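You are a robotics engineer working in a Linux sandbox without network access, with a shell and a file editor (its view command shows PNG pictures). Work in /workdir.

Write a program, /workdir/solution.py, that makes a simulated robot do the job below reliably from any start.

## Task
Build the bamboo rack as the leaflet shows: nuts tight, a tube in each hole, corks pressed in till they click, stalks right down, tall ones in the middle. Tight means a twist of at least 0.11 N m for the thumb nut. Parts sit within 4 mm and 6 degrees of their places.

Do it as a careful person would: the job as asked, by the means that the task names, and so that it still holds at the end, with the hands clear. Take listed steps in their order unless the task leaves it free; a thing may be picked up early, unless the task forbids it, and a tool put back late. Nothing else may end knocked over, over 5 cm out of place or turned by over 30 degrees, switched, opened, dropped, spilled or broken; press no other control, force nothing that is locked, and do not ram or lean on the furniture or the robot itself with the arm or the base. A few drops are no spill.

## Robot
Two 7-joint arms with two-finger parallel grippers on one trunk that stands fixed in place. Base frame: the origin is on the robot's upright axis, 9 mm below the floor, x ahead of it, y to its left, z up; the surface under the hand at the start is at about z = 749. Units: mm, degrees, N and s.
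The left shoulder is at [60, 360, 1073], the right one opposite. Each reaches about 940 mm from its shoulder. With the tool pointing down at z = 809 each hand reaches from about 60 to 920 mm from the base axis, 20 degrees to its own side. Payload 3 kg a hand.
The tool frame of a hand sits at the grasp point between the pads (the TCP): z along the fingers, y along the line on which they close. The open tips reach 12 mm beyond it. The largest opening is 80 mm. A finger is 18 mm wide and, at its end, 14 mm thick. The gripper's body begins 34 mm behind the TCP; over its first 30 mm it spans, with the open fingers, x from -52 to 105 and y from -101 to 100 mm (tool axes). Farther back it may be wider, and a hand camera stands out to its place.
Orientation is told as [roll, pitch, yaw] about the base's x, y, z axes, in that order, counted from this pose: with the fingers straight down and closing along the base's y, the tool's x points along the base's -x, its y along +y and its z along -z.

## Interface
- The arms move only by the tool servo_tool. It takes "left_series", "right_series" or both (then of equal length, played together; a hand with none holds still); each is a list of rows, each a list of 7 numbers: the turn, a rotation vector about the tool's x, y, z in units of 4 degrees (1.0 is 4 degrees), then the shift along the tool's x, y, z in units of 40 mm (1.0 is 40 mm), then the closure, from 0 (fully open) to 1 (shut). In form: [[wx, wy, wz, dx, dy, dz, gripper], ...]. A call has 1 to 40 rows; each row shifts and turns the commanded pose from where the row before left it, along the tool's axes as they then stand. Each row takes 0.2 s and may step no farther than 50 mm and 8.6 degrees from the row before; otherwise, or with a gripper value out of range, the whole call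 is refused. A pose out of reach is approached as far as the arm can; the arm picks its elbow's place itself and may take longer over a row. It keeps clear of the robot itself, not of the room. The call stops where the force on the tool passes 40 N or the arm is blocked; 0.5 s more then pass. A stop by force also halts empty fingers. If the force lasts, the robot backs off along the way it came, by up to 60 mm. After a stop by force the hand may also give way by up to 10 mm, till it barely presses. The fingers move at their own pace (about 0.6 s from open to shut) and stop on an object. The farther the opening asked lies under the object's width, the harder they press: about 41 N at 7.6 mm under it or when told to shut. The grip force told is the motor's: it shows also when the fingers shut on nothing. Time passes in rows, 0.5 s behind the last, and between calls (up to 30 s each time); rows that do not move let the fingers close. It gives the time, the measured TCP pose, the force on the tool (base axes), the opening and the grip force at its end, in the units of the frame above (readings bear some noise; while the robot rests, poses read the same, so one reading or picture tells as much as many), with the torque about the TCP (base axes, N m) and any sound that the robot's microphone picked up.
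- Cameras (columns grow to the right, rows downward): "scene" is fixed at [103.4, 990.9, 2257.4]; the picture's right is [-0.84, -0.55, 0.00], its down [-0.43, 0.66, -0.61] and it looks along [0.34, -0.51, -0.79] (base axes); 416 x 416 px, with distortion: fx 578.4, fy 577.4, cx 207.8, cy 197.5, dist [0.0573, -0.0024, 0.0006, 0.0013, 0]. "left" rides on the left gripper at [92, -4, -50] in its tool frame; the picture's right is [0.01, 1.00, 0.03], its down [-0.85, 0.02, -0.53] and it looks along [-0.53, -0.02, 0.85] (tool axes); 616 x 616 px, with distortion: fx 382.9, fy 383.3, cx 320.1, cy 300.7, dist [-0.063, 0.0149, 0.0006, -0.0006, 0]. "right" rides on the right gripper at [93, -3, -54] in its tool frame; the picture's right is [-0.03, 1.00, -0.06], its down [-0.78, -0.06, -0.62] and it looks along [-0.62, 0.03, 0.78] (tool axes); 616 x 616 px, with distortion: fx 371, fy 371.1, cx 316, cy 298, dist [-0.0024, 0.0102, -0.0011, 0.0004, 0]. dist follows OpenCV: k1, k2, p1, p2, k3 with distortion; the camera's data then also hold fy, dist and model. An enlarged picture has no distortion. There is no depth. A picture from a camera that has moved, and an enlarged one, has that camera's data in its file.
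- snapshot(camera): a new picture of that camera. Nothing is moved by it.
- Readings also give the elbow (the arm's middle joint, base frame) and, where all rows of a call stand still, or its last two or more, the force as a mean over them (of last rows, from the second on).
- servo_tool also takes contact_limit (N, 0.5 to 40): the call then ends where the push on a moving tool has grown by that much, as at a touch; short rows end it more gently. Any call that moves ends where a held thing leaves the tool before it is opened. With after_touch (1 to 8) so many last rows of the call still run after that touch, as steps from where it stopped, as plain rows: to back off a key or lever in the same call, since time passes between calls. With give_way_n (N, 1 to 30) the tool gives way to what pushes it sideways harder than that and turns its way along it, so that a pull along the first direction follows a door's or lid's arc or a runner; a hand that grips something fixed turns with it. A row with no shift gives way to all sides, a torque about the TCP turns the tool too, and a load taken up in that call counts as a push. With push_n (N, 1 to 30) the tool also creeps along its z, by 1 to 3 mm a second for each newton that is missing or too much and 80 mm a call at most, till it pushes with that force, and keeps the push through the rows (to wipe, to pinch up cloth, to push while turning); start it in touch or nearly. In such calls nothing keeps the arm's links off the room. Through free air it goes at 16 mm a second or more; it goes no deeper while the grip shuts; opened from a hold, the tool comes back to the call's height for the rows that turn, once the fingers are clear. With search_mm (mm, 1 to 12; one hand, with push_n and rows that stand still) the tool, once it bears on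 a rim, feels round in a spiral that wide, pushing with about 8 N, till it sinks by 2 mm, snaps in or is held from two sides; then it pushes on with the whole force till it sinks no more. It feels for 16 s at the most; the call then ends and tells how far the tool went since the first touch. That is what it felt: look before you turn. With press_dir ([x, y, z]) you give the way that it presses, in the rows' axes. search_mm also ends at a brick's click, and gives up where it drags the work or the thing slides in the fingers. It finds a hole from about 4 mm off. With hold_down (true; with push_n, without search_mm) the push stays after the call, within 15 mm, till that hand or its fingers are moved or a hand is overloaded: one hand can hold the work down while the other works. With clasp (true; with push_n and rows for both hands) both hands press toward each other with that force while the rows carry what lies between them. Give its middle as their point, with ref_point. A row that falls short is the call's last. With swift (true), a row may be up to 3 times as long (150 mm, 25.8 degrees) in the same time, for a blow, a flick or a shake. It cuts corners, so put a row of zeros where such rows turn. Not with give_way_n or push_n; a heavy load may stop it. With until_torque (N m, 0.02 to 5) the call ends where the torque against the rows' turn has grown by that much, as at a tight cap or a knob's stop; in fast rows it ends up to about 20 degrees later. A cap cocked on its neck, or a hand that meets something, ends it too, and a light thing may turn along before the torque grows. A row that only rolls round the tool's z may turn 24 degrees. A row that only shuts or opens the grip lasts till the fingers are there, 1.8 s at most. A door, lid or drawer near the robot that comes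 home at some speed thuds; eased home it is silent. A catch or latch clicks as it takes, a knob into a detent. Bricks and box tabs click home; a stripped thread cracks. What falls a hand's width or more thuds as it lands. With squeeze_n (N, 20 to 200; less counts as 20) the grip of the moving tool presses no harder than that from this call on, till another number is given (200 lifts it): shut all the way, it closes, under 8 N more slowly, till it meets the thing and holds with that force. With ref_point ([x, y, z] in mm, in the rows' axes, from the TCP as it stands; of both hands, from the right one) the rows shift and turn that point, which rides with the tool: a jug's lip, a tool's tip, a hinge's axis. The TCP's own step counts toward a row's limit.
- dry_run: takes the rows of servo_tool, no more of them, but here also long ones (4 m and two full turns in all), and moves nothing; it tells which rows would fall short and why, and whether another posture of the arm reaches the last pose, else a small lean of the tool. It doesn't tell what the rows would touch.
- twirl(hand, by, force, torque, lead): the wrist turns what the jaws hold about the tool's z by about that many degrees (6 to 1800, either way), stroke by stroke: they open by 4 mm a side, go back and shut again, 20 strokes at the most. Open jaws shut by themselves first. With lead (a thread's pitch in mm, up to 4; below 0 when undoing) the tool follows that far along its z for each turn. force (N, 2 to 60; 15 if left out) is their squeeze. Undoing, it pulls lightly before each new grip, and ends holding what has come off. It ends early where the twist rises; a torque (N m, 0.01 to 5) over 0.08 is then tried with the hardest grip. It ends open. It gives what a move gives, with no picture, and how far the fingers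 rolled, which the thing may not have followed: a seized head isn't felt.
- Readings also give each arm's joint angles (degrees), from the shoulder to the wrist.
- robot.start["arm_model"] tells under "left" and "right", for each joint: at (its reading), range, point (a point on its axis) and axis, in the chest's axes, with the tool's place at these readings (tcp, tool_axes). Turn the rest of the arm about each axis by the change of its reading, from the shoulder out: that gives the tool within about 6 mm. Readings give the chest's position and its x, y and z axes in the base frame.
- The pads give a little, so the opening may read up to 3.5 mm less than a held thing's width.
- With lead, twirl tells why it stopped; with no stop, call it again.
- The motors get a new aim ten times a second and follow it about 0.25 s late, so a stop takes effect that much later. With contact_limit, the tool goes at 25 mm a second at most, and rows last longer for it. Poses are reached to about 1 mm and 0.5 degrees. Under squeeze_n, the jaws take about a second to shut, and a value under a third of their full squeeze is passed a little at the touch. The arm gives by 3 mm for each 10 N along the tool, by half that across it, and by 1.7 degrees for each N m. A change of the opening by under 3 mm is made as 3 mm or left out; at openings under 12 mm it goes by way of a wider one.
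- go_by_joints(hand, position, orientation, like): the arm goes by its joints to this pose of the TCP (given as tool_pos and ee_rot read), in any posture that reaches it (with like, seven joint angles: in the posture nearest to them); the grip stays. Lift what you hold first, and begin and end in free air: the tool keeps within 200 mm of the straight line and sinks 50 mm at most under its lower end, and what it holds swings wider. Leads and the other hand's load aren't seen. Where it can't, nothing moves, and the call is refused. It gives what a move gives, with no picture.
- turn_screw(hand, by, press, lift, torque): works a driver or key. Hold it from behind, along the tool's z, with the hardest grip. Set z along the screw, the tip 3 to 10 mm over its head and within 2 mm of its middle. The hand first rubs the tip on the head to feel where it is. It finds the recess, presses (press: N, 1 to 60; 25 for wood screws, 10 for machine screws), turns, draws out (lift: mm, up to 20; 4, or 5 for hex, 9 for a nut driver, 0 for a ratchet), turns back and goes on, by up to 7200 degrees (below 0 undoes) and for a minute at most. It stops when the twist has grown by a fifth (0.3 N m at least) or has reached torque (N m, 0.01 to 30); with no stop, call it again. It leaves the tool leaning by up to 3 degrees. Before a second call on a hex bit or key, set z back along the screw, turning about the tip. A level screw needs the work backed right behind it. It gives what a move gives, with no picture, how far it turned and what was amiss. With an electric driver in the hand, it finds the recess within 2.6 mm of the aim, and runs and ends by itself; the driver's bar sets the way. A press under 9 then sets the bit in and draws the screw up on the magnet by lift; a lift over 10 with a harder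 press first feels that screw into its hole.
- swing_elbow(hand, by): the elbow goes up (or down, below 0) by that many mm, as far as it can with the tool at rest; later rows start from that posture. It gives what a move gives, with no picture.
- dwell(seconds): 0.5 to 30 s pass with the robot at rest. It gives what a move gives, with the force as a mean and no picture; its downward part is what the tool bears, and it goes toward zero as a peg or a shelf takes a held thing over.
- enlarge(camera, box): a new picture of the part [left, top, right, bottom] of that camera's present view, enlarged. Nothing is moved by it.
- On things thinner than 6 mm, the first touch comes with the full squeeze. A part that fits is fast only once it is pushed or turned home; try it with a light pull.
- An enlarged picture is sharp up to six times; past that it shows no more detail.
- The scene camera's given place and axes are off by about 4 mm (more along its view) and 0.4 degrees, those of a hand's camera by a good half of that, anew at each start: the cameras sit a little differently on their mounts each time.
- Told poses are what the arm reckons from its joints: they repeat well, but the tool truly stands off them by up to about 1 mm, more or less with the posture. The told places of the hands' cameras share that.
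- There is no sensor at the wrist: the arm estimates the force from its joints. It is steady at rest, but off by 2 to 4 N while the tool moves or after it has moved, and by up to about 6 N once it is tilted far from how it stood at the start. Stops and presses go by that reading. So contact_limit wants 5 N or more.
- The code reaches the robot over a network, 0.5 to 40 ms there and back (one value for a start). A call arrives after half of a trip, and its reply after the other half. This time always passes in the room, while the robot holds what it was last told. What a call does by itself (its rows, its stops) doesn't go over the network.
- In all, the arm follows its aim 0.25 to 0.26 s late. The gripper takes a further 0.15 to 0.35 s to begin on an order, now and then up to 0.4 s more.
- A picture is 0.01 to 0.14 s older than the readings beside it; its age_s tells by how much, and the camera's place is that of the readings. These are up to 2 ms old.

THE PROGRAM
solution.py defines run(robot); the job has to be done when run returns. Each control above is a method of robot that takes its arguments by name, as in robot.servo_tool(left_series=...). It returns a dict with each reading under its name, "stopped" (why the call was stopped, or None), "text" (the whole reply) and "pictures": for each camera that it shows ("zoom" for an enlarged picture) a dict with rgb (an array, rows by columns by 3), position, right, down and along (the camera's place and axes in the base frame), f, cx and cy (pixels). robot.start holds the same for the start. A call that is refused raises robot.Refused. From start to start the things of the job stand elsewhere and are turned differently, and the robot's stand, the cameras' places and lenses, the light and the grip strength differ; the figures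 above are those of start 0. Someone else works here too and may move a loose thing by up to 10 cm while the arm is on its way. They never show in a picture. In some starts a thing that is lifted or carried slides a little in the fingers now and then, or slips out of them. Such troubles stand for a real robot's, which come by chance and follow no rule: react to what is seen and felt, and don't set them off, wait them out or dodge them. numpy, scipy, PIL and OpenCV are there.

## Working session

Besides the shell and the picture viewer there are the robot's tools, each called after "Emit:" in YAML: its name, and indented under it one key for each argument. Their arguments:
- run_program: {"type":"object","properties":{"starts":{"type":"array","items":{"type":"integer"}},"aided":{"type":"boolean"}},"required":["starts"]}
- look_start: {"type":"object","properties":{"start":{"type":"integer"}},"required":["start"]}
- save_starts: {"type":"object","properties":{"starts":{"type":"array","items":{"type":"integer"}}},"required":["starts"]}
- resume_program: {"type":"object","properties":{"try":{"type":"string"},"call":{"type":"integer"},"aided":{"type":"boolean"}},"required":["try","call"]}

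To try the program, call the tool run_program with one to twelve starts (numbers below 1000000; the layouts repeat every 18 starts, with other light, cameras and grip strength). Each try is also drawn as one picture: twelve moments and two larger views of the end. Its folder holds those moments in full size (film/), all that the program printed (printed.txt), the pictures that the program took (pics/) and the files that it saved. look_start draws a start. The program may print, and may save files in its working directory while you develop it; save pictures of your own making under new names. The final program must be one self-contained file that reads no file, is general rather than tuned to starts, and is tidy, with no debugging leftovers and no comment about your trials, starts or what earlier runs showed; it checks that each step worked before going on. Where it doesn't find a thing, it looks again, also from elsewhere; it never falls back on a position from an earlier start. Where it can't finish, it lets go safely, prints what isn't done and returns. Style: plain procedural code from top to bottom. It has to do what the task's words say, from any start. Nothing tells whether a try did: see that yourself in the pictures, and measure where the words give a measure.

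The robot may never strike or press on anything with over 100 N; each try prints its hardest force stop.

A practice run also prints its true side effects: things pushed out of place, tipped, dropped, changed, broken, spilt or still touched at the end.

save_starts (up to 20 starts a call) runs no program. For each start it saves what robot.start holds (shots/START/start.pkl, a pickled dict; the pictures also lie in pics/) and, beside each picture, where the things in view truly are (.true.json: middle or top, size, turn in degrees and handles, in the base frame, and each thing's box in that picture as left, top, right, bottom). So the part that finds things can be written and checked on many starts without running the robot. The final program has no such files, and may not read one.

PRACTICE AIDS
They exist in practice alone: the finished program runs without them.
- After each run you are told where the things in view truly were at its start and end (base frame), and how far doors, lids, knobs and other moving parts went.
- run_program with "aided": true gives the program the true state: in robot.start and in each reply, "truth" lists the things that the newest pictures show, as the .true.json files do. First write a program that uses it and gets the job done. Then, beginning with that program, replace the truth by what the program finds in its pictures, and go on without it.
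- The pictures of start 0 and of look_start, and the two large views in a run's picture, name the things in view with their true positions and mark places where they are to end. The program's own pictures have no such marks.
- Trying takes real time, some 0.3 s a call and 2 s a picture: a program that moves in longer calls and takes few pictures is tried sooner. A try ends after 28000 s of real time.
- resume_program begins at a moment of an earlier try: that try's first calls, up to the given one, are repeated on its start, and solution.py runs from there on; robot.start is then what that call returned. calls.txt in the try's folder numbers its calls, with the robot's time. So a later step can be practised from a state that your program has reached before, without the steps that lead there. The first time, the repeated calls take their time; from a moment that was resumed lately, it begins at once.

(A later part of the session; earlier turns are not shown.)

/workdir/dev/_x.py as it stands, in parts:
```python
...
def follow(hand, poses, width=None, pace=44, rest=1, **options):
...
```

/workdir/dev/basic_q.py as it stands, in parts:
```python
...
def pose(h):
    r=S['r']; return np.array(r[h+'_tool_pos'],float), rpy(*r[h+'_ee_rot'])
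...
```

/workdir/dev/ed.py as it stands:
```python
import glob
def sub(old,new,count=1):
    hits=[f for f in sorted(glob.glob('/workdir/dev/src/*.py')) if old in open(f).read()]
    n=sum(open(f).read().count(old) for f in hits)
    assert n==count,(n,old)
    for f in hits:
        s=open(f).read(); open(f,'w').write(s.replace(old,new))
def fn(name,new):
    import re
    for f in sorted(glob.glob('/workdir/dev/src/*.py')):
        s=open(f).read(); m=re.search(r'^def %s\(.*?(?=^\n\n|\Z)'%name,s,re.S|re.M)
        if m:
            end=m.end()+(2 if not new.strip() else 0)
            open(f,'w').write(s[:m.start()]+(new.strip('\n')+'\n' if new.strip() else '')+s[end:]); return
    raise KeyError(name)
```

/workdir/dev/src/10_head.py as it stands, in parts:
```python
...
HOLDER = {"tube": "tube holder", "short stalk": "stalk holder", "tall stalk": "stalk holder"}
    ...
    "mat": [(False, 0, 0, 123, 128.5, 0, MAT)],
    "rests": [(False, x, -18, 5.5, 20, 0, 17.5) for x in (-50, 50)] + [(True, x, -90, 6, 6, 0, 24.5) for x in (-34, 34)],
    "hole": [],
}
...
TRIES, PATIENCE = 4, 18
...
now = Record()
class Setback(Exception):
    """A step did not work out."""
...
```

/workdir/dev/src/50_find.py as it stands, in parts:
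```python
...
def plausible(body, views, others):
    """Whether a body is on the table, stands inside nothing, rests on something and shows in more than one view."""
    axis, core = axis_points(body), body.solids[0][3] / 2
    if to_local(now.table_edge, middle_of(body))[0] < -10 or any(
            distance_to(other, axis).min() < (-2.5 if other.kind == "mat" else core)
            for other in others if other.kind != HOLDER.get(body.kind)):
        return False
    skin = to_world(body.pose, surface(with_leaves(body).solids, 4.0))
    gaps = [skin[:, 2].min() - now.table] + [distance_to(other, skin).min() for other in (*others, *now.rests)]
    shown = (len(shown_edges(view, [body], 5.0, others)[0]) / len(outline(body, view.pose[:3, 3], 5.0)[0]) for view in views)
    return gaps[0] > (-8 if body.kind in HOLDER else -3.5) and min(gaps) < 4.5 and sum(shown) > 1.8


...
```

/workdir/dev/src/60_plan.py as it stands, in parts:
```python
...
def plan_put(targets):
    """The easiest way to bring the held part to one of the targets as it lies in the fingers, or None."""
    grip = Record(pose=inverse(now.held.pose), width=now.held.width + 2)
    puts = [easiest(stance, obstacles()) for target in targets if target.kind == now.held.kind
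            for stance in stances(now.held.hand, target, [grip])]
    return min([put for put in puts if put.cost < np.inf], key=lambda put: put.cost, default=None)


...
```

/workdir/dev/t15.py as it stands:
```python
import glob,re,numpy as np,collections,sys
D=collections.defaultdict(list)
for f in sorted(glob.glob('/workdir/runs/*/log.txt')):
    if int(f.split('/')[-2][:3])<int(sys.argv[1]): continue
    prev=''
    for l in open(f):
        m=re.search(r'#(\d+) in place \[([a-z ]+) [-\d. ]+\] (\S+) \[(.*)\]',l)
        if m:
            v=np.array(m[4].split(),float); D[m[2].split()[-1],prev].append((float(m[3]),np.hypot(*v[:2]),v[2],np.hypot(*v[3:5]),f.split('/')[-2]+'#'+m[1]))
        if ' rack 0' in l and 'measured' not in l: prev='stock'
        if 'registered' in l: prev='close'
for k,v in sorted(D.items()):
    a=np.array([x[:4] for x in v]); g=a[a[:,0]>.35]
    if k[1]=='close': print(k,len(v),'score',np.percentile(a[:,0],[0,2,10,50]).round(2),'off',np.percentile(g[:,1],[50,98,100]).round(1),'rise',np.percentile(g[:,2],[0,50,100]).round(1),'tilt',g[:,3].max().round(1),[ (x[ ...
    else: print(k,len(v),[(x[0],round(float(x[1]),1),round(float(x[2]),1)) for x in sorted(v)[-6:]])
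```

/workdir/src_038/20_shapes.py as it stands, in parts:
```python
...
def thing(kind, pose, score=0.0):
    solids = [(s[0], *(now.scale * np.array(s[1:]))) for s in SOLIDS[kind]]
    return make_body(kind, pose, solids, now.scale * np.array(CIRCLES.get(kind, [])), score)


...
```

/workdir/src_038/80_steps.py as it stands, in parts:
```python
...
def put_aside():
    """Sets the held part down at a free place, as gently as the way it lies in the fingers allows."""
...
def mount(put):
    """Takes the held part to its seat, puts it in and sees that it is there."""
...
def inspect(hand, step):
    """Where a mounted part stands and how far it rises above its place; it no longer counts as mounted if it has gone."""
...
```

```bash
cd /workdir/dev; cat src/70_moves.py
```

```text
# ---------------------------------------------------------------- moving and looking

def rest_pose(hand):
    """Where a hand waits: aside, or over its half of the table if it holds something."""
    if load_of(hand):
        return drawn_in(hand, pose_of([680, now.base.pose[1, 3] + 340 * SIDE[hand], now.table + 370], tool_axes()))
    return pose_of([380, SIDE[hand] * 520, 1150], tool_axes())


def passes(hand, way):
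    """Whether a way keeps clear of the other arm."""
    other = OTHER[hand]
    bodies = arm_bodies(other, tool(other), joints(other)) + ([with_leaves(held_part())] if load_of(other) else [])
    margin = clearance(*arm_skin(hand, tool(hand), joints(hand), 80, load_of(hand)), bodies, 45) - 8
    return all(clearance(*arm_skin(hand, pose, angles, 80, load_of(hand)), bodies, margin) >= margin for pose, angles in way)


def retire(hand):
    if miss(hand, rest_pose(hand)) > 20:
        travel(hand, rest_pose(hand))


def straighten(hand, pose, posture):
    """Puts an arm that has drifted out of its posture back into it, high over a pose."""
    height = np.array([now.table + 380])
    follow(hand, [ladder(hand, tool(hand), joints(hand), height)[0][0]])
    high, posture = ladder(hand, pose, posture, height)[0]
    with suppress(now.robot.Refused):
        call("go_by_joints", hand=hand, position=high[:3, 3].tolist(), orientation=orientation_of(high), like=posture.tolist())


def travel(hand, goal, width=None, make_room=True):
    """Takes a hand through free air to a pose; the other arm makes room first."""
    over, down = route(hand, goal, max(opening(hand), width or 0))
    if make_room and not passes(hand, over + down):
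        travel(OTHER[hand], rest_pose(OTHER[hand]), make_room=False)
    follow(hand, [pose for pose, _ in over], pace=20 if load_of(hand) else 44, rest=0)
    check_hold(hand)
    if miss(hand, over[-1][0]) > 15 or abs(joints(hand) - over[-1][1]).max() > 45:
        note("drifted", miss(hand, over[-1][0]), joints(hand), over[-1][1])
        straighten(hand, *over[-1])
        down = sum(route(hand, goal, max(opening(hand), width or 0)), [])
    follow(hand, [pose for pose, _ in down], width, rest=max(1, 4 - len(down)))
    check_hold(hand)
    if miss(hand, goal) > 5:
        raise Setback("the arm fell short")


def check_hold(hand):
    """Raises a setback if what the hand held has left it."""
    if load_of(hand) and opening(hand) < now.held.width - 5:
        kind, now.held, now.unsure = now.held.kind, None, True
        raise Setback(f"the {kind} slipped out")


def look(hand, point=None, radius=0):
    """A view from a hand's camera; with a radius, enlarged to that many mm around the point."""
    hands = [gripper(tool(h), opening(h)) for h in HANDS]
    if not radius:
        return make_view(now.robot.snapshot(camera=hand)["pictures"][hand], hand, hands)
    lens = camera_at(hand, tool(hand))
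    half = np.clip(radius / pixel_size(lens, point), lens.size / 12, lens.size / 2 - 1)
    middle = np.clip(project(lens, point), half, lens.size - half)
    box = np.r_[middle - half, middle + half].astype(int).tolist()
    return make_view(now.robot.enlarge(camera=hand, box=box)["pictures"]["zoom"], hand, hands)


def camera_at(hand, pose):
    return placed(now.lens[hand], pose @ now.camera[hand] @ now.camera_error[hand])


def look_from(hand, point, azimuth, elevation, distance, radius=0):
    pose = drawn_in(hand, view_pose(hand, point, azimuth, elevation, distance))
    travel(hand, shifted(pose, UP * max(0, now.table + 290 - pose[2, 3])), 80)
    return look(hand, point, radius)


def find_base():
    """Looks over the table until the base shows; gives its rough place and the views taken."""
    views = []
    for aside, hand in product((0, 250, -250), HANDS):
        aim = np.array([710, 80 + aside + 60 * SIDE[hand], now.table])
        views.append(look_from(hand, aim, -35 * SIDE[hand], 55, 520))
        found = [board for view in views[-2:] for board in find_boards("base", [view], aim, (250, 400), [now.table], True)]
        if hand == HANDS[-1] and found and best_of(found)[0].score > 0.6:
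            return best_of(found)[0], views
    raise Setback("the base is nowhere to be seen")


def mat_middle(hand):
    return np.array([740, now.middle + 290 * SIDE[hand], now.table])


def overview():
    """Views of the table from many sides, taken by the free hands."""
    views = []
    for hand in HANDS[::-1]:
        if not load_of(hand):
            retire(OTHER[hand])
            views += [look_from(hand, mat_middle(hand) + SIDE[hand] * aside * Y_AXIS, SIDE[hand] * azimuth, elevation, distance)
                      for aside, azimuth, elevation, distance in SURVEY]
    return views


def survey():
    """Looks at the whole table, calibrates the cameras on it and finds everything."""
    now.base, views = find_base()
    now.middle = now.base.pose[1, 3]
    views += overview()
    points = calibrate(views)
    now.scale = now.base.scale
    base, shifts = thing("base", now.base.pose), grid(span(24, 2), span(24, 2), span(30, 2))
    base = placed(base, shifted(base.pose, shifts[scores([base], views, shifts, spacing=8.0).argmax()]))
    now.base = refined(base, views, 4, (0, 0, 3), spacing=4.0, resize=True)
    if now.base.score < 0.5:
        raise Setback("the base is not where it seemed to be")
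    now.table = now.base.pose[2, 3]
    centre, reach = np.array([780, now.base.pose[1, 3], now.table]), (300, 640)
    now.parts = [rail for rail in find_boards("rail", views, centre, reach, [now.table + 17.5], True)[:1] if rail.score > 0.6]
    now.scale = now.parts[0].scale if now.parts else now.scale
    now.base = refined(thing("base", now.base.pose), views, 1, (0, 0, 1), spacing=4.0)
    now.table_edge = find_table_edge(views, now.base.pose[:3, 3])
    now.scenery = find_leaflet(points, views)
    for holder, hand in (("tube holder", "left"), ("stalk holder", "right")):
        mat = find_mat(holder, views, mat_middle(hand))
        now.scenery += mat
        now.rests += [thing("rests", body.pose) for body in mat[:holder == "tube holder"]]
    for kind in ("short stalk", "tube", "cork", "sleeve", "nut"):
        find_missing(kind, views, centre, reach)
    note("survey", now.scale, now.table, [(body.kind, body.pose, body.score) for body in all_but()])
    show("survey", views[3:7:3] + views[9:13:3], all_but())


def missing(kind):
    """How many parts of a kind are unaccounted for; both kinds of stalk count together."""
    kinds = STEM if kind in STEM else (kind,)
    known = [part.kind for part in now.parts] + [name for name, _, _ in now.mounted]
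    return sum(step[0] in kinds for step in STEPS) - sum(name in kinds for name in known)


def look_closer(part):
    """A small part as enlarged views from several sides show it, in a list that is empty if it is not there."""
    point = middle_of(part)
    hand = min(HANDS, key=lambda hand: np.linalg.norm(point - shoulder(hand)))
    retire(OTHER[hand])
    views = [look_from(hand, point, heading(point - shoulder(hand)) + azimuth, elevation, 400, 55)
             for azimuth, elevation in ((-65, 55), (0, 48), (0, 85), (65, 55))]
    found = [seen for seen in find_small(part.kind, views, point, (0, 0), all_but(), 1)
             if seen.score > 0.45 and np.linalg.norm(middle_of(seen) - point) < 25]
    note("closer", part.kind, part.pose, part.score, [(seen.pose, seen.score) for seen in found])
    show("closer", views, found[:1])
    now.vain += [] if found else [point]
    return found[:1]


def find_missing(kind, views, centre, reach):
    """Adds the parts of a kind that are unaccounted for to the loose parts, as far as they can be found."""
    if missing(kind) > 0 and kind == "rail":
        heights = now.table + np.arange(0, ROD_TOP, 5)
        now.parts += [rail for rail in find_boards(kind, views, centre, reach, heights)[:1] if rail.score > 0.55]
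    elif missing(kind) > 0 and kind in HOLDER:
        now.parts += find_long(kind, views, centre, reach, all_but(), missing(kind))
    elif missing(kind) > 0:
        for part in find_small(kind, views, centre, reach, all_but(), missing(kind)):
            if missing(kind) > 0 and plausible(part, views, all_but()):
                now.parts += [part] if credit(part) > 0.65 and tilt(part.pose) < 1 else look_closer(part)
    sort_stalks(views)


def sighted(body, views, others=None, reach=8.0):
    """A resting body, found again near where it was."""
    others, middle = others or all_but(body), pose_of(middle_of(body))
    shifts = grid(span(reach, 0.7), span(reach, 0.7), [0])
    yaws = span(4, 1.0) if body.kind in ("base", "rail") or tilt(body.pose) > 20 else [0]
    turned = [placed(body, middle @ pose_of(0, turn(UP, yaw)) @ inverse(middle) @ body.pose) for yaw in yaws]
    match = np.array([scores([one], views, shifts, others, 3.0) for one in turned]) - 0.002 * np.linalg.norm(shifts, axis=1)
    yaw, shift = np.unravel_index(match.argmax(), match.shape)
    body = placed(body, shifted(turned[yaw].pose, shifts[shift]))
    body = fit([[body]], [(middle, (2, 2, 0.3), (0, 0, 2))], views, (1.5, 0.8, 0.5, 0.3), others)[0][0]
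    body.score = scores([body], views, others=others)[0]
    return body


def true_up(view, others, sideways):
    """Turns a view a little so that it shows the rack at the right height, and with sideways also at the right place."""
    shifts = grid(span(5, 0.5), span(7, 0.5), [0])
    for _ in range(2):
        points = shown_edges(view, rack(), 2.5, others)[0]
        match = scores(rack(), [view], shifts @ view.pose[:3, :3].T, others, 2.5) - 0.025 * np.linalg.norm(shifts, axis=1)
        if len(points) > 20:
            right, down, _ = shifts[match.argmax()] / to_local(view.pose, points)[:, 2].mean()
            view.pose = view.pose @ advanced(np.eye(4), np.array([0, 0, 0, down, -right * sideways, 0]))
            note("trued", shifts[match.argmax()][:2], float(match.max())) if abs(shifts[match.argmax()]).max() > 1 else None


def register(views, others=()):
    """Finds the rack roughly in the working hand's view and the watching hand's, whose aim may be a little off."""
    shifts, start = grid(span(6, 0.5), span(6, 0.5), [0]), now.base
    match = scores(rack(), views[:1], shifts, others)
    plain = match.max() > 0.55 and len(shown_edges(views[0], rack(), 2.0, others)[0]) > 200
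    if plain:
        now.base = placed(start, shifted(start.pose, shifts[match.argmax()]))
    for view in views[1:]:
        true_up(view, others, plain)
    if not plain:
        now.base = placed(start, shifted(start.pose, shifts[scores(rack(), views, shifts, others).argmax()]))
    note("registered", plain, float(match.max()), difference(start.pose, now.base.pose)[:2])
    return views


def find_rack(views):
    """Finds the rack again, also if it has been moved."""
    base = sighted(now.base, views)
    if base.score < 0.5:
        kind, height = ("rail", RAIL_FOOT) if ("rail", 0, RAIL_FOOT) in now.mounted else ("base", 0)
        for board in find_boards(kind, views, now.base.pose[:3, 3], (250, 250), [now.table + height * now.scale])[:1]:
            yaw = heading(board.pose[:3, 0] * np.sign(board.pose[:3, 0] @ now.base.pose[:3, 0]))
            now.base = thing("base", pose_of([*board.pose[:2, 3], now.table], turn(UP, yaw))) if board.score > 0.35 else now.base
        base = sighted(now.base, views)
    note("rack", base.score, base.pose)
    if base.score < 0.4:
        raise Setback("the rack is nowhere to be seen")
    now.base = base


def seen_at(step, views):
    """The part of a step as the views show it in its place or above that, with how far it rises above it."""
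    others = [now.base] + [body for other, body in zip(now.mounted, rack()[1:]) if other != step]
    depth = ENTRY[step[0]] - step[2]
    part = thing(step[0], entry_of(step) @ on_base(0, -depth))
    shifts = grid(span(3, 0.75), span(3, 0.75), np.r_[np.arange(-2, 9, 0.5), np.arange(9, depth + 2)])
    match = scores([part], views, shifts, others) - np.minimum(0.003 * np.linalg.norm(shifts, axis=1), 0.05)
    seen = placed(part, shifted(part.pose, shifts[match.argmax()]))
    seen = refined(seen, views, 1, 1, others, reaches=(1.2, 0.8, 0.5, 0.3))
    seen.rise = seen.pose[2, 3] - part.pose[2, 3] if seen.score > 0.35 else np.inf
    note("in place", step, seen.score, difference(part.pose, seen.pose) * [1, 1, 1, 57, 57, 57])
    show("check", views[:3], [seen] + others)
    return seen


def judge(step, views):
    """Counts the part of a step as mounted, or as loose if it is stuck above its place; tells whether it shows at all."""
    seen = seen_at(step, views)
    if seen.rise < 3 + PROUD.get(step[0], 0) and tilt(seen.pose) < (1 if step[0] == "rail" else 5):
        now.mounted[step] = inverse(now.base.pose) @ entry_of(step) @ on_base(0, step[2] - ENTRY[step[0]])
        fast = step[0] not in PROUD or (step[0] == "cork" and now.clicked)
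        now.unfastened = None if fast else step
    elif seen.rise < np.inf:
        now.parts.append(seen)
    return seen.rise < np.inf


def take_stock():
    """Looks at the table anew and brings what is known of the rack and the loose parts up to date."""
    views = overview()
    find_rack(views)
    if not now.held:
        now.parts = [seen for seen in [sighted(part, views, reach=3.0) for part in now.parts] if seen.score > 0.42]
        for seat in open_seats():
            if missing(seat.kind) > 0:
                judge(seat.step, views)
        for kind in ("rail", "short stalk", "tube", "cork", "sleeve", "nut"):
            find_missing(kind, views, np.array([740, now.middle, now.table]), (340, 640))
    note("stock", [(body.kind, body.pose, body.score) for body in now.parts])
    show("stock", views[1::3], all_but())
    now.unsure = False


def watch(hand, spots, work, eye):
    """Puts a hand where its camera sees some spots from another side than an eye does.

    The other hand is to work there in the given poses.
    """
    other, point = OTHER[hand], spots.mean(0)
    worker = [body for pose, angles in zip(work, solve(other, np.array(work), joints(other))[0])
              for body in arm_bodies(other, pose, angles)]
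    marks = np.vstack([spots - 10 * UP, spots + 8 * UP])
    opaque = [body for body in obstacles() if body.kind in (*STEM, "cork") and distance_to(body, spots).min() > 5]
    poses = [tool(hand)] + [view_pose(hand, point, *place) for place in product(range(0, 360, 15), (20, 32), (340, 420, 520))]
    angles, costs = postures(hand, poses)
    for k in np.flatnonzero(np.isfinite(costs)):
        lens = camera_at(hand, poses[k])
        toward = point - lens.pose[:3, 3]
        unseen = abs(project(lens, marks) / lens.size - 0.5).max(1) > 0.42
        unseen |= hidden(marks, lens.pose[:3, 3], opaque + [worker[0], gripper(poses[k], 80)])
        costs[k] += (24 * unseen.mean() + 10 * (unit(toward * [1, 1, 0]) @ unit(point - eye)) ** 2
                     + np.linalg.norm(toward) / 150 + (k > 0) * (1.5 + abs(angles[k] - joints(hand)).max() / 100))
    for k in np.argsort(costs)[:np.isfinite(costs).sum()]:
        skin = arm_skin(hand, poses[k], angles[k], 80)
        if clearance(*skin, obstacles(), 30) >= 30 and clearance(*skin, worker, 55) >= 55:
            if k == 0 or passes(hand, sum(route(hand, poses[k], 80), [])):
                note("watch", hand, k, costs[k], poses[k])
                return travel(hand, poses[k], 80) if k else None
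    retire(hand)
```

```bash
cd /workdir/dev; cat src/80_steps.py; cat build.py; cat sab.py
```

```text
# ---------------------------------------------------------------- the job

def lower(hand, goal, limit):
    """Lowers the tool to a pose, slowly at first and at last, until it is there or meets something."""
    depth = max(tool(hand)[2, 3] - goal[2, 3], 0)
    heights = np.unique(np.clip(np.r_[0:6:2, 6:depth - 12:5, depth - np.arange(2, 13, 2)], 0, depth))
    if not follow(hand, [shifted(goal, UP * height) for height in heights[::-1]], contact_limit=limit):
        now.aim[hand] = at_height(goal, tool(hand)[2, 3])


def pick_up(plan):
    """Looks at the part once more from close by, takes it and lifts it clear."""
    hand, part = plan.hand, plan.pick.body
    travel(hand, gateway(part, plan.pick.pose), plan.pick.width)
    view = look(hand)
    seen, now.unsure = sighted(part, [view]), True
    note("sighted", part.kind, seen.score, difference(part.pose, seen.pose))
    show("pick", [view], [seen])
    if seen.score < 0.36:
        now.parts, now.vain = [other for other in now.parts if other is not part], now.vain + [middle_of(part)]
        raise Setback(f"the {part.kind} is not where it was")
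    grasp = seen.pose @ inverse(part.pose) @ plan.pick.pose
    follow(hand, [backed(grasp, 35)], pace=15, rest=0)
    if not follow(hand, [backed(grasp, way) for way in (6, 4, 2, 0)], pace=5, contact_limit=8):
        note("touched", miss(hand, grasp))
        if miss(hand, grasp) > 4:
            raise Setback(f"something is in the way of the {part.kind}")
        follow(hand, [shifted(grasp, UP)], pace=5)
    set_jaws(hand, 0, squeeze_n=20 if part.kind in STEM else 200)
    if not -4.5 < opening(hand) - plan.grip.width < 2:
        set_jaws(hand, plan.pick.width)
        raise Setback(f"the jaws missed the {part.kind}")
    now.held = Record(hand=hand, kind=part.kind, width=opening(hand), tries=0, pose=inverse(tool(hand)) @ grasp @ inverse(plan.grip.pose))
    now.held.pose[1, 3] = inverse(plan.grip.pose)[1, 3]
    now.parts, now.unsure = [other for other in now.parts if other is not part], False
    if part.kind != "base":
        lift(hand, plan.pick.width)


def lift(hand, width):
    """Lifts a part that has just been taken; puts it back if the jaws tell that it has slid."""
    start = tool(hand)
    follow(hand, [shifted(start, UP * way) for way in (5, 15, 30, 48)])
    check_hold(hand)
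    if opening(hand) < now.held.width - 0.8:
        kind, now.unsure = now.held.kind, True
        lower(hand, start, 6)
        release(hand, width)
        raise Setback(f"the {kind} slid in the fingers")


def release(hand, width):
    set_jaws(hand, width)
    now.held = None
    follow(hand, [backed(tool(hand), APPROACH)], pace=20)


def slide_base(plan):
    """Pinches the base between a hole and its edge and slides it to where the arms reach all of it."""
    pick_up(plan)
    follow(plan.hand, [shifted(plan.put.pose, UP)], pace=12)
    pose = held_part().pose
    now.base = thing("base", pose_of([*pose[:2, 3], now.table], turn(UP, heading(pose[:3, 0]))))
    release(plan.hand, plan.put.width)
    seen = sighted(now.base, [look(plan.hand)])
    note("slid", seen.score, difference(now.base.pose, seen.pose) * [1, 1, 1, 57, 57, 57])
    now.base, now.unsure = (seen, False) if seen.score > 0.6 else (now.base, True)


def set_down(put):
    hand = now.held.hand
    travel(hand, gateway(put.body, put.pose))
    lower(hand, shifted(put.pose, -UP * 0.5), 6)
    now.parts.append(thing(now.held.kind, put.body.pose))
    release(hand, put.width)


def put_aside():
    """Sets the held part down at a free place, as gently as the way it lies in the fingers allows."""
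    spots = free_spots(held_part())
    for drop in (0, 4, 8, 16, 32):
        if put := plan_put([placed(spot, shifted(spot.pose, UP * drop)) for spot in spots]):
            now.unsure = True
            return set_down(put)
    raise Setback(f"there is no place for the {now.held.kind}")


def search_hold(views):
    """Finds roughly how the held part lies in the fingers."""
    hand, part, group = tool(now.held.hand), held_part(), rack()
    shifts = grid(span(8, 0.7), [0], span(10, 0.7)) @ hand[:3, :3].T
    angles = span(12, 1.5) if part.kind not in PROUD else span(30 * (now.held.tries > 1), 3)
    swings = [thing(part.kind, hand @ pose_of(0, turn(Y_AXIS, angle)) @ now.held.pose) for angle in angles]
    match = np.array([scores([body], views, shifts, group) for body in swings])
    match -= 0.004 * (np.linalg.norm(shifts, axis=1) + np.minimum(abs(angles), 12)[:, None])
    swing, shift = np.unravel_index(match.argmax(), match.shape)
    now.held.pose = inverse(hand) @ shifted(swings[swing].pose, shifts[shift])


def measure_hold(views, step):
    """Fits the held part, the rack and the part that is to take it in to the views, and notes where they are."""
    hand, host = tool(now.held.hand), host_of(step)
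    in_fingers = (hand, (1.5, 0.7, 1.5), (0.5, 0.5 if step[0] in PROUD else 2, 0.5))
    on_table = (now.base.pose, (2, 2, 0.7), (0, 0, 0.5))
    (part,), others = fit([[held_part()], rack()], [in_fingers, on_table], views, (1.5, 0.8))
    base, rack_score = others[0], scores(others, views, others=[part])[0]
    taker = others.pop(list(now.mounted).index(host) + 1 if host else 0)
    loose = taker.kind in ("tube", "cork")
    if loose:
        taker, shifts = placed(taker, base.pose @ on_base(*host[1:])), grid(span(3, 0.5), span(3, 0.5), [0])
        taker.pose = shifted(taker.pose, shifts[scores([taker], views, shifts, [part, *others], 1.5).argmax()])
    play = (entry_of(step), (1, 1, 0.3), (1.0 * loose, 1.0 * loose, 0))
    (part,), (taker,) = fit([[part], [taker]], [in_fingers, play], views, (1.2, 0.8, 0.5, 0.3), others, 1.5)
    part.score = scores([part], views, others=[taker, *others])[0]
    note("measured", part.score, difference(now.held.pose, inverse(hand) @ part.pose) * [1, 1, 1, 57, 57, 57], "rack", rack_score, difference(now.base.pose, base.pose)[[0, 1, 2, 5]] * [1, 1, 1, 57], "host", scores([taker], views, others=[part, *others])[0], (to_world(taker.pose, UP * length_of(taker.kind)) - to_world(base.pose @ on_base(*host[1:]), UP * length_of(taker.kind))) if host else "")
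    show("align", views, [part, taker, *others])
    if rack_score < 0.3:
        now.unsure = True
        raise Setback("the rack is not where it was")
    now.held.pose, now.base = inverse(hand) @ part.pose, base if host else taker
    if host:
        now.mounted[host] = inverse(base.pose) @ taker.pose
    return part.score


def side_views(step, work):
    """Views of the held part over its seat. The free hand looks from two sides if the holding one cannot see the seat."""
    hand, spots, length = now.held.hand, mouths(step), length_of(step[0])
    views = [look(hand)]
    in_the_way = views[0].hands + [with_leaves(held_part())] * (step[0] != "tube")
    shown = look_up(views[0].free, project(views[0], spots)) * ~hidden(spots, views[0].pose[:3, 3], in_the_way)
    for _ in range(1 if shown.all() and now.held.tries == 1 else 2):
        watch(OTHER[hand], spots, [tool(hand), *work], views[-1].pose[:3, 3])
        views += [look(OTHER[hand], spot + UP * length / 8, 42 + length / 6) for spot in spots]
    return register(views, [held_part()])


def line_up(step, work):
    """Brings the held part upright and exactly over its seat; gives the tool's pose at which its foot meets the rack."""
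    hand, kind = now.held.hand, step[0]
    for _ in range(3):
        views = side_views(step, work)
        search_hold(views)
        clear = measure_hold(views, step) > 0.27
        part, entry = held_part().pose, entry_of(step)
        if kind == "rail":
            entry = entry @ pose_of(0, turn(UP, 0 if entry[:3, 0] @ part[:3, 0] > 0 else 180))
        else:
            entry[:3, :3] = turn_onto(part[:3, 2], UP) @ part[:3, :3]
        error, goal = difference(part, entry), entry @ inverse(now.held.pose)
        note("error", error * [1, 1, 1, 57, 57, 57])
        near = clear and np.hypot(*error[:2]) < 5 and np.degrees(np.linalg.norm(error[3:])) < 2.5
        follow(hand, [shifted(goal, UP * HOVER / (1 + near))], pace=10)
        check_hold(hand)
        if near:
            return goal
    raise Setback(f"the {kind} would not line up")


def wiggle(hand, home, reach):
    """Presses a part that has caught on a rim lightly down and circles it, wider and wider, to let it slip in."""
    pressing = at_height(home, tool(hand)[2, 3] - 1.7)
    spiral = [reach * min(1, angle / 720) * turn(UP, angle)[:, 0] for angle in range(0, 1000, 45)]
    follow(hand, [shifted(pressing, aside) for aside in (*spiral, 0)], pace=10, rest=0)


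def dip_in(hand, goal):
    """Dips one side of a cork into its tube, draws it to the wall in a zigzag and rights it, so that it finds the middle."""
    around, paths = obstacles() + arm_bodies(OTHER[hand], tool(OTHER[hand]), joints(OTHER[hand])), []
    for azimuth in range(0, 360, 30):
        low_side, across, _ = turn(UP, azimuth).T
        edge = (goal @ now.held.pose)[:3, 3] + held_part().solids[1][3] * low_side
        path = [pose_of(edge + out * low_side + aside * across - depth * UP, turn(across, lean)) @ shifted(goal, -edge)
                for lean, out, aside, depth in DIP]
        (angles,), (awkward,) = solve(hand, path[0][None], joints(hand))
        room = clearance(*arm_skin(hand, shifted(path[0], UP * 5), angles, opening(hand)), around, 8)
        if room > 0 and awkward < np.inf:
            paths.append((awkward - room + 5 * path[0][2, 2] + 3 * now.chance.random() * (now.held.tries > 1), path))
    if paths:
        path = min(paths, key=lambda option: option[0])[1]
        all(follow(hand, leg, pace=10, contact_limit=14) for leg in (path[:1], path[1:2], path[2:3], path[3:]))
    else:
        lower(hand, shifted(goal, -UP * DIP[-1][3]), 9)


def slide_in(hand, home, depth):
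    """Lowers a part into its seat and wiggles it where it catches, except for a stalk that has missed its cork."""
    for reach in (1.2, 1.6, 2.0, None):
        lower(hand, shifted(home, -UP * 1.2), 9)
        short = tool(hand)[2, 3] - home[2, 3]
        if short < 2.7 or not reach or opening(hand) < now.held.width - 5 or (now.held.kind in STEM and short > depth - 6):
            return
        note("inserted", difference(home, tool(hand)))
        wiggle(hand, home, reach)


def mount(put):
    """Takes the held part to its seat, puts it in and sees that it is there."""
    hand, step = now.held.hand, put.body.step
    kind, depth = step[0], put.body.hover - HOVER
    now.held.tries += 1
    travel(hand, gateway(put.body, put.pose))
    goal, now.clicked = line_up(step, [put.pose, backed(put.pose, APPROACH)]), False
    if kind == "cork":
        dip_in(hand, goal)
    else:
        slide_in(hand, shifted(goal, -UP * depth), depth)
    short = tool(hand)[2, 3] - goal[2, 3] + depth
    note("inserted", difference(shifted(goal, -UP * depth), tool(hand)))
    if short > (20 if kind in GRIP_HEIGHTS else 2.7) and opening(hand) > now.held.width - 5:
        follow(hand, [shifted(tool(hand), UP * 5), shifted(goal, UP * max(HOVER, short - depth + 5))], pace=6)
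        now.held.tries += TRIES * (short > depth + 3)
        raise Setback(f"the {kind} would not go in")
    if kind == "cork":
        click_in(hand)
    release(hand, put.width)
    now.unsure = not judge(step, close_ups(hand, step))


def close_ups(hand, step):
    """Views of a step's place from the hand over it and from the watching one."""
    kind, middle = step[0], middle_of(thing(step[0], now.base.pose @ on_base(*step[1:])))
    return register([look(hand), look(OTHER[hand], middle, 150 if kind == "rail" else 35 + length_of(kind) / 2)])


def inspect(hand, step):
    """Where a mounted part stands and how far it rises above its place; it no longer counts as mounted if it has gone."""
    seen = seen_at(step, close_ups(hand, step))
    if seen.rise > PROUD[step[0]] + 4:
        del now.mounted[step]
        now.unfastened, now.unsure = None, True
        raise Setback(f"a {step[0]} has left its place")
    return seen


def click_in(hand):
    """Presses on a cork harder and harder until it clicks or the fingers slide down it, then eases off."""
    start = tool(hand)
    for _ in range(14):
        if not now.clicked and now.read[hand + "_contact_force"][2] < 31 and miss(hand, start) < 7:
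            follow(hand, [shifted(now.aim[hand], -2 * UP)], pace=1.5, rest=0)
    follow(hand, [at_height(now.aim[hand], tool(hand)[2, 3] - 0.5)], pace=4)


def go_over(step, height, width):
    """Brings the handier tool, pointing down, over a mounted part, for work that high above its foot; gives the hand."""
    part = thing(step[0], pose_of((now.base.pose @ now.mounted[step] @ on_base(0, PROUD[step[0]]))[:3, 3]))
    grip = Record(pose=pose_of(UP * height, tool_axes()), width=width)
    around = [body for body in obstacles() if np.linalg.norm(body.pose[:3, 3] - part.pose[:3, 3]) > 10]
    ways = [(easiest(stance, around), hand) for hand in HANDS for stance in stances(hand, part, [grip])]
    ways = [(way.cost + miss(hand, way.pose) / 100, hand, way.pose) for way, hand in ways if way.cost < np.inf]
    if not ways:
        now.unsure = True
        raise Setback(f"a {step[0]} is out of reach")
    _, hand, pose = min(ways)
    travel(hand, backed(pose, 22), width and width + 10)
    work = [pose @ pose_of(0, turn(UP, spin)) for spin in (range(0, 360, 45) if step[0] == "nut" else (0,))]
    watch(OTHER[hand], part.pose[None, :3, 3], work, camera_at(hand, tool(hand)).pose[:3, 3])
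    return hand


def upright_over(hand, part, height):
    """The tool's pose, turned as it is and pointing straight down, at a height above a part's foot."""
    return pose_of(part.pose[:3, 3] + UP * height, tool_axes(yaw=now.read[hand + "_ee_rot"][2]))


def press_cork(step):
    """Presses a cork in with the shut fingertips until it clicks."""
    height = length_of("cork") + 12
    hand, now.clicked = go_over(step, height, 0), False
    touch = upright_over(hand, inspect(hand, step), height)
    lower(hand, backed(touch, -2), 8)
    click_in(hand)
    follow(hand, [backed(touch, 30)], pace=15)
    if not now.clicked and inspect(hand, step).rise > 1.4:
        raise Setback("a cork would not click")


def track_rack(hand, step):
    """Takes a hand off a nut and finds the rack again; gives the angle by which the rack has turned along with the nut."""
    set_jaws(hand, 34)
    follow(hand, [backed(tool(hand), 24)], pace=12)
    views, start = [look(hand), look(OTHER[hand])], now.base.pose
    guesses = [start @ on_base(step[1], 0) @ pose_of(0, turn(UP, -angle)) @ on_base(-step[1], 0) for angle in (0, 7, 14)]
    base = best_of([sighted(thing("base", guess), views, all_but(now.base), 12) for guess in guesses])[0]
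    note("tracked", base.score, difference(start, base.pose)[[0, 1, 5]] * [1, 1, 57])
    if base.score < 0.45:
        now.unsure = True
        raise Setback("the rack has moved")
    now.base = base
    return -np.degrees(difference(start, base.pose)[5])


def wrench(hand):
    """Turns a seated nut on a little with the hardest grip; gives the twist, which is what falls away as the jaws open."""
    set_jaws(hand, 0, squeeze_n=200)
    follow(hand, [now.aim[hand] @ pose_of(0, turn(UP, angle)) for angle in (2.5, 5, 7.5)])
    loaded = now.read[hand + "_wrist_torque"][2]
    set_jaws(hand, 30)
    note("twist", float(loaded - now.read[hand + "_wrist_torque"][2]))
    return loaded - now.read[hand + "_wrist_torque"][2]


def tighten(step):
    """Twirls a nut down its rod with a light grip, then wrenches it until it is felt to be tight twice, or very clearly."""
    grip = next(way for way in grips("nut") if way.lean == 0)
    hand, seated, felt = go_over(step, grip.pose[2, 3], grip.width), 0, 0
    for _ in range(14):
        nut = inspect(hand, step)
        follow(hand, [backed(upright_over(hand, nut, grip.pose[2, 3]), way) for way in (15, 0)], pace=5, contact_limit=9)
        if seated and nut.rise < 2.5:
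            for _ in range(3):
                twist = wrench(hand) if felt < 2 else 0
                felt += (twist > TWIST) + (twist > 1.6 * TWIST)
            seated = seated - 1 if twist > TWIST / 5 else 0
            if felt + (track_rack(hand, step) > 2.5) >= 2:
                return
            continue
        if seated and nut.rise > 4:
            call("twirl", hand=hand, by=-120, torque=0.08)
        seated = 3 if call("twirl", hand=hand, by=1800, lead=PITCH, torque=0.08)["stopped"] else 0
        track_rack(hand, step)
    raise Setback("a nut would not go tight")


def advance():
    """Does the next thing that the job needs."""
    seats = open_seats()
    checkpoint([seat.step for seat in seats])
    if not now.scenery:
        survey()
    elif now.unsure:
        take_stock()
    elif now.unfastened:
        (tighten if now.unfastened[0] == "nut" else press_cork)(now.unfastened)
        now.unfastened = None
    elif now.held:
        put = now.held.tries < TRIES and plan_put(seats)
        mount(put) if put else put_aside()
    elif not now.mounted and (plan := plan_base()):
        slide_base(plan)
    else:
        now.unsure = True
        plan = plan_step(seats)
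        now.unsure = False
        note("plan", plan.pick.body.kind, plan.hand, "lean", plan.grip.lean, plan.grip.pose[:3, 3], "pick", plan.pick.pose, plan.pick.width, plan.pick.cost, "put", plan.put.pose, plan.put.width, plan.put.cost, hasattr(plan.put.body, "step"))
        pick_up(plan)
        (mount if hasattr(plan.put.body, "step") else set_down)(plan.put)


def undone():
    """What the job still lacks, and how often."""
    lacking = [f"{step[0]} not in its place" for step in STEPS if step not in now.mounted]
    return Counter(lacking + ([f"{now.unfastened[0]} not fast"] if now.unfastened else []))


def build():
    """Works until the job is done or no longer gets on; then lets go and takes the hands away."""
    fruitless, fewest = 0, len(STEPS)
    while undone() and fruitless < PATIENCE:
        try:
            advance()
        except (Setback, now.robot.Refused) as setback:
            print("Trying again:", setback)
            note("SETBACK", setback)
            now.setbacks += 1
        fruitless += 1
        if sum(undone().values()) < fewest:
            fruitless, now.setbacks, fewest = 0, 0, sum(undone().values())
    with suppress(Setback, now.robot.Refused):
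        if now.held:
            put_aside()
    for hand in HANDS:
        with suppress(Setback, now.robot.Refused):
            retire(hand)
    lacking = "; ".join(f"{count} x {what}" for what, count in undone().items())
    print(f"Not done: {lacking}" if lacking else "The rack is built.")


def run(robot):
    start = robot.start
    vars(now).update(robot=robot, read=dict(start), arms=start["arm_model"], closure=dict.fromkeys(HANDS, 0.0),
                     chest=pose_of(start["chest position"], np.transpose(start["chest axes"])), scale=1.0, table=745.0,
                     camera_error=dict.fromkeys(HANDS, np.eye(4)), scenery=[], rests=[], parts=[], vain=[], mounted={},
                     held=None, unfastened=None, unsure=False, clicked=False, setbacks=0, chance=np.random.default_rng(0))
    now.base = thing("base", pose_of([700, 0, now.table]))
    now.aim = {hand: tool(hand) for hand in HANDS}
    now.lens = {hand: make_view(start["pictures"][hand], hand, []) for hand in HANDS}
    now.camera = {hand: inverse(tool(hand)) @ now.lens[hand].pose for hand in HANDS}
    build()
"""build.py [final] [stop=N] [resume=RUN:CALL] [exp=file] [keep=0]"""
import sys,glob,re
A=dict(a.split('=') if '=' in a else (a,1) for a in sys.argv[1:])
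s=''.join(open(f).read() for f in sorted(glob.glob('/workdir/dev/src/*.py')))
if 'final' in A:
    s=''.join(l for l in s.splitlines(True) if not re.match(r'\s*(note|show|checkpoint)\(',l))
else:
    s+=open('/workdir/dev/debug.py').read()+f"STOP={A.get('stop')}\nKEEP={A.get('keep',1)}\nEXPERIMENT=None\n"
    if 'resume' in A:
        r,c=A['resume'].split(':'); s+=f"RESUME=({c},{open(f'/workdir/runs/{r}/state{c}.pkl','rb').read()!r})\n"
    else: s+="RESUME=None\n"
    if 'fast' in A: s+='def tighten(step): pass\n'
    if 'exp' in A: s+=open(A['exp']).read()
compile(s,'solution.py','exec'); open('/workdir/solution.py','w').write(s); print(s.count('\n'),'lines')

_follow = follow; _SAB = Record(rng=None, last=None, count=Counter())
def follow(hand, poses, width=None, pace=44, rest=1, **options):
    if pace == 20 and rest == 0 and load_of(hand) and now.held is not _SAB.last and now.held.kind != "base" and len(poses) > 1:
        _SAB.last = now.held; kind = now.held.kind.split()[-1]
        _SAB.rng = _SAB.rng or np.random.default_rng(int(abs(now.lens["left"].f * 1000)) + SEED)
        if _SAB.rng.random() < DROP.get(kind, 0) and _SAB.count[len(now.mounted)] < REPEAT:
            _SAB.count[len(now.mounted)] += 1
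            k = 0 if _SAB.rng.random() < 0.25 else int(_SAB.rng.integers(0, len(poses)))
            if k: _follow(hand, poses[:k], pace=20, rest=0)
            note("SABOTAGE", kind, k, len(poses), held_part().pose)
            _follow(hand, poses[k:k + 1], now.held.width + 8, pace=20, rest=2)
            _follow(hand, poses[k + 1:k + 2], pace=20)
            return _follow(hand, [], 0, rest=2)
    return _follow(hand, poses, width, pace, rest, **options)
```

```bash
cd /workdir/dev; cat > _e.py <<'EOF'
from ed import *
sub('''    "rests": [(False, x, -18, 5.5, 20, 0, 17.5) for x in (-50, 50)] + [(True, x, -90, 6, 6, 0, 24.5) for x in (-34, 34)],
''','''    "blocks": [(False, x, -18, 5.5, 20, 0, 17.5) for x in (-50, 50)],
    "pegs": [(True, x, -90, 6, 6, 0, 24.5) for x in (-34, 34)],
''')
sub('''now.rests += [thing("rests", body.pose) for body in mat[:holder == "tube holder"]]''',
    '''if mat and holder == "tube holder":
            now.rests = [thing(kind, mat[0].pose) for kind in ("blocks", "pegs")]''')
sub('''            for other in others if other.kind != HOLDER.get(body.kind)):''',
    '''            for other in (*others, *now.rests) if other.kind not in (HOLDER.get(body.kind), "pegs")):''')
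sub('''    seen.rise = seen.pose[2, 3] - part.pose[2, 3] if seen.score > 0.35 else np.inf
''','''    plain = seen.score > (0.5 if step[0] in ("sleeve", "rail", "cork") else 0.35)
    seen.rise = seen.pose[2, 3] - part.pose[2, 3] if plain else np.inf
''')
sub('''    if not now.clicked and inspect(hand, step).rise > 1.4:
        raise Setback("a cork would not click")
''','''    if not now.clicked:
        cork = inspect(hand, step)
        if cork.rise > 1.4 or cork.score < 0.65:
            raise Setback("a cork would not click")
''')
sub('''        all(follow(hand, leg, pace=10, contact_limit=14) for leg in (path[:1], path[1:2], path[2:3], path[3:]))
''','''        for leg in (path[:1], path[1:2], path[2:3], path[3:]):
            if not follow(hand, leg, pace=10, contact_limit=14):
                break
''')
sub('''        put = now.held.tries < TRIES and plan_put(seats)
        mount(put) if put else put_aside()
''','''        if now.held.tries < TRIES and (put := plan_put(seats)):
            mount(put)
        else:
            put_aside()
''')
EOF
python3 _e.py; grep -n '"rests"' src/*.py *.py | head; cat t17.py; cat t13.py; cat debug.py; python3 t15.py 30 | tail -30
```

```text
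_e.py:2:sub('''    "rests": [(False, x, -18, 5.5, 20, 0, 17.5) for x in (-50, 50)] + [(True, x, -90, 6, 6, 0, 24.5) for x in (-34, 34)],
_e.py:6:sub('''now.rests += [thing("rests", body.pose) for body in mat[:holder == "tube holder"]]''',
"""t17.py RUN kinds : replays the finder on each take_stock that had something to find"""
exec(open('lib.py').read())
for d in sorted(glob.glob(f'/workdir/runs/{sys.argv[1]}*')):
    run=d.split('/')[-1]; done=set()
    for a,b in stocks(run):
        state(run,a)
        for kind in sys.argv[2].split(','):
            if missing(kind)>0 and not now.held and (kind,len(now.mounted)) not in done and os.path.exists(f'{d}/state{b}.pkl'):
                done.add((kind,len(now.mounted)))
                state(run,b); old=[p for p in now.parts if p.kind.split()[-1]==kind.split()[-1]]
                V=stock_views(run,a,b); t=time.time()
                F=(find_long if kind in HOLDER else find_small)(kind,V,np.array([740, now.middle, now.table]), (340, 640),all_but(),missing(kind))
                print(run[4:],a,kind,'%ds'%(time.time()-t),'old',fmt([middle_of(old[-1]).round(),round(tilt(old[-1].pose)),old[-1].score]) if old else '','new',' '.join(fmt([middle_of(f).round(),round(tilt(f.pose)),f.score]) for f in F[:1]),fmt([f.score for f in F[1:]]),flush=True)
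import t11
from lib import *
import lib
for run in sys.argv[1:]:
    try: V=t11.offline(run)
    except Exception as e: print(run,'ERR',repr(e)); continue
    out=[]
    for b in now.parts:
        if b.kind in STEM:
            s=[300*stalk_along(b.pose@pose_of(UP*75),V,all_but(b),[k]).score for k in STEM]
            out.append('%s t%d %d/%d g%.2f'%(b.kind[0],tilt(b.pose),*s,tinted(axis_points(b),V,STALK_TINT,all_but(b)).mean()))
    print(run,len(now.parts),'; '.join(out),'| min',' '.join('%s%.2f'%(k[0],min([b.score for b in now.parts if b.kind==k],default=0)) for k in ('tube','cork','sleeve','nut')),flush=True)

# ================= development aids (not part of the final program)
import pickle, time, traceback, os
_LOG = open("log.txt", "w"); _T0 = time.time(); _N = [0, 0]
def _f(v):
    if isinstance(v, np.ndarray) and v.shape == (4, 4):
        e = Rotation.from_matrix(v[:3, :3]).as_matrix()
        return "<%s z%s x%s>" % (_f(v[:3, 3]), _f(np.round(e[:, 2], 2) + 0), int(heading(e[:, 0])))
    if isinstance(v, (list, tuple, np.ndarray)): return "[" + " ".join(_f(x) for x in v) + "]"
    if isinstance(v, (float, np.floating)): return ("%.2f" % v if abs(v) < 10 else "%.1f" % v).rstrip("0").rstrip(".")
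    return str(v)
def note(*a):
    _LOG.write("%4d %5.0f #%d " % (time.time() - _T0, getattr(now, "read", {}).get("time_s", 0), _N[0]) + " ".join(_f(x) for x in a) + "\n"); _LOG.flush()
def show(tag, views, bodies):
    ims = []
    for view in views:
        im = view.rgb.copy()
        for b in bodies:
            P, _ = shown_edges(view, [b], max(.5, 6 * pixel_size(view, b.pose[:3, 3])), [o for o in bodies if o is not b])
            for u in project(view, P): cv2.circle(im, (int(u[0] * 8), int(u[1] * 8)), 5, (255, 0, 255), -1, cv2.LINE_AA, 3)
        ims.append(im[::-1, ::-1])
    _N[1] += 1
    cv2.imwrite("d%03d_%s.jpg" % (_N[1], tag), np.hstack(ims)[..., ::-1]); note("pic", _N[1], tag)
    if KEEP: pickle.dump(dict(scale=now.scale, views=[dict(jpg=cv2.imencode(".jpg", v.rgb, [1, 97, cv2.IMWRITE_JPEG_SAMPLING_FACTOR, cv2.IMWRITE_JPEG_SAMPLING_FACTOR_444])[1], pose=v.pose, f=v.f, centre=v.centre, hand=v.hand, hands=v.hands) for v in views], bodies=bodies, state=_state()), open("d%03d.pkl" % _N[1], "wb"))
def _state():
    s = {k: v for k, v in vars(now).items() if k != "robot"}
    s["read"] = {k: v for k, v in s["read"].items() if k != "pictures"}
    s["lens"] = {h: Record(f=v.f, centre=v.centre, size=v.size, pose=v.pose) for h, v in s["lens"].items()}
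    return s
class _Stop(BaseException): pass
def checkpoint(*a):
    note("=====", *a); pickle.dump(_state(), open("state%d.pkl" % _N[0], "wb"))
    if STOP is not None and len(now.mounted) >= STOP: raise _Stop
class _Robot:
    def __init__(s, r): s.r = r; s.start = r.start; s.Refused = r.Refused
    def __getattr__(s, name):
        def f(**k):
            try: r = getattr(s.r, name)(**k)
            except s.r.Refused as e: _N[0] += 1; note("REFUSED", name, e); raise
            _N[0] += 1
            if name not in ("snapshot", "enlarge"):
                h = k.get("hand") or ("left" if "left_series" in k else "right")
                extra = [l for l in r["text"].split("\n") if l and not l.startswith(("left_", "right_", "chest", "time_s")) and "joints allow" not in l and "stops so far" not in l]
                _LOG.write("     %5.0f #%d . %s %s %s %s -> %s F%s w%s %s\n" % (r.get("time_s", 0), _N[0], name[:5], h[0], len(k.get(h + "_series", [])), _f([(a, b) for a, b in k.items() if "series" not in a and a != "hand"]), _f(r.get(h + "_tool_pos")) + " e" + _f(np.round(r[h + "_tool_pos"] - now.aim[h][:3, 3], 1)), _f(r.get(h + "_contact_force")), r.get(h + "_grip_width"), " | ".join(extra).replace("the force on the tool changed by as much as was asked; the commanded pose now lies on the row's line, as far along as the tool got", "CONTACT")))
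            if "truth" in r and getattr(now, "unfastened", None) and now.unfastened[0] == "nut":
                T = r["truth"]; T = T["things"] if isinstance(T, dict) else T
                _LOG.write("       TRUTH " + " ".join("%s %s y%s" % (t["name"][-4:], _f(t["centre"]), t["yaw"]) for t in T if t["name"] in ("thumb nut", "rack base")) + "\n")
            return r
        return f
_run = run
def run(robot):
    try:
        if RESUME:
            vars(now).update(vain=[], setbacks=0, chance=np.random.default_rng(0)); vars(now).update(pickle.loads(RESUME[1])); _N[0] = RESUME[0]; now.robot = _Robot(robot); now.read.update(robot.start)
            (EXPERIMENT or build)()
        else: _run(_Robot(robot))
    except _Stop: pass
    except Exception: note(traceback.format_exc()); print("CRASH", traceback.format_exc()[-600:])
    note("END")
('cork', 'close') 99 score [0.23 0.49 0.73 0.8 ] off [0.9 3.  3.3] rise [-0.6  0.5  1.6] tilt 1.8 [(0.23, '032_start75#577'), (0.48, '042_start29#782'), (0.49, '042_start29#801')]
('cork', 'stock') 27 [(0.28, 1.7, -1.6), (0.3, 1.1, -2.4), (0.31, 1.5, 0.1), (0.34, 1.5, -0.6), (0.34, 3.0, 5.5), (0.83, 0.5, 0.7)]
('nut', 'close') 247 score [0.46 0.53 0.57 0.65] off [0.6 2.  2.7] rise [-0.8  1.7  6.9] tilt 1.6 [(0.46, '038_start81#295'), (0.48, '032_start72#217'), (0.48, '039_start106#275')]
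('nut', 'stock') 17 [(0.13, 0.4, -2.1), (0.13, 0.4, -2.1), (0.14, 0.7, -1.4), (0.15, 2.3, -3.7), (0.18, 1.4, -3.1), (0.18, 3.8, -3.5)]
('rail', 'close') 40 score [0.74 0.75 0.8  0.86] off [0.6 1.3 1.4] rise [-0.   0.6  1.3] tilt 0.6 [(0.74, '039_start105#120'), (0.75, '038_start80#122'), (0.79, '039_start82#135')]
('rail', 'stock') 46 [(0.11, 4.5, -2.5), (0.11, 4.5, 0.3), (0.11, 4.6, 0.3), (0.12, 4.2, -2.7), (0.12, 4.9, -1.4), (0.13, 2.7, -2.8)]
('sleeve', 'close') 87 score [0.76 0.78 0.82 0.86] off [0.5 1.  1.1] rise [-0.2  0.3  0.7] tilt 0.4 [(0.76, '039_start89#102'), (0.78, '039_start105#98'), (0.78, '039_start105#77')]
('sleeve', 'stock') 21 [(0.11, 4.7, -2.0), (0.14, 5.0, -2.5), (0.16, 4.4, 1.8), (0.18, 4.2, 0.5), (0.2, 4.0, -0.1), (0.38, 3.9, -2.3)]
('stalk', 'close') 84 score [0.18 0.47 0.54 0.6 ] off [1.3 3.3 4.5] rise [-2.4 -1.4  0.8] tilt 1.5 [(0.18, '042_start29#980'), (0.44, '042_start29#854'), (0.49, '032_start78#486')]
('stalk', 'stock') 18 [(0.02, 2.5, -2.6), (0.02, 3.7, 103.5), (0.03, 7.3, -2.1), (0.04, 1.1, 100.9), (0.04, 6.1, -1.5), (0.5, 3.4, 0.7)]
('tube', 'close') 94 score [0.6  0.62 0.66 0.72] off [0.8 1.8 2.1] rise [-1.4 -0.8 -0. ] tilt 0.6 [(0.6, '039_start106#400'), (0.61, '039_start82#301'), (0.62, '039_start82#362')]
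('tube', 'stock') 28 [(0.15, 1.6, -0.2), (0.15, 1.6, 0.6), (0.15, 2.0, 0.6), (0.15, 2.0, 0.5), (0.16, 1.0, 2.1), (0.17, 1.2, -1.8)]
```

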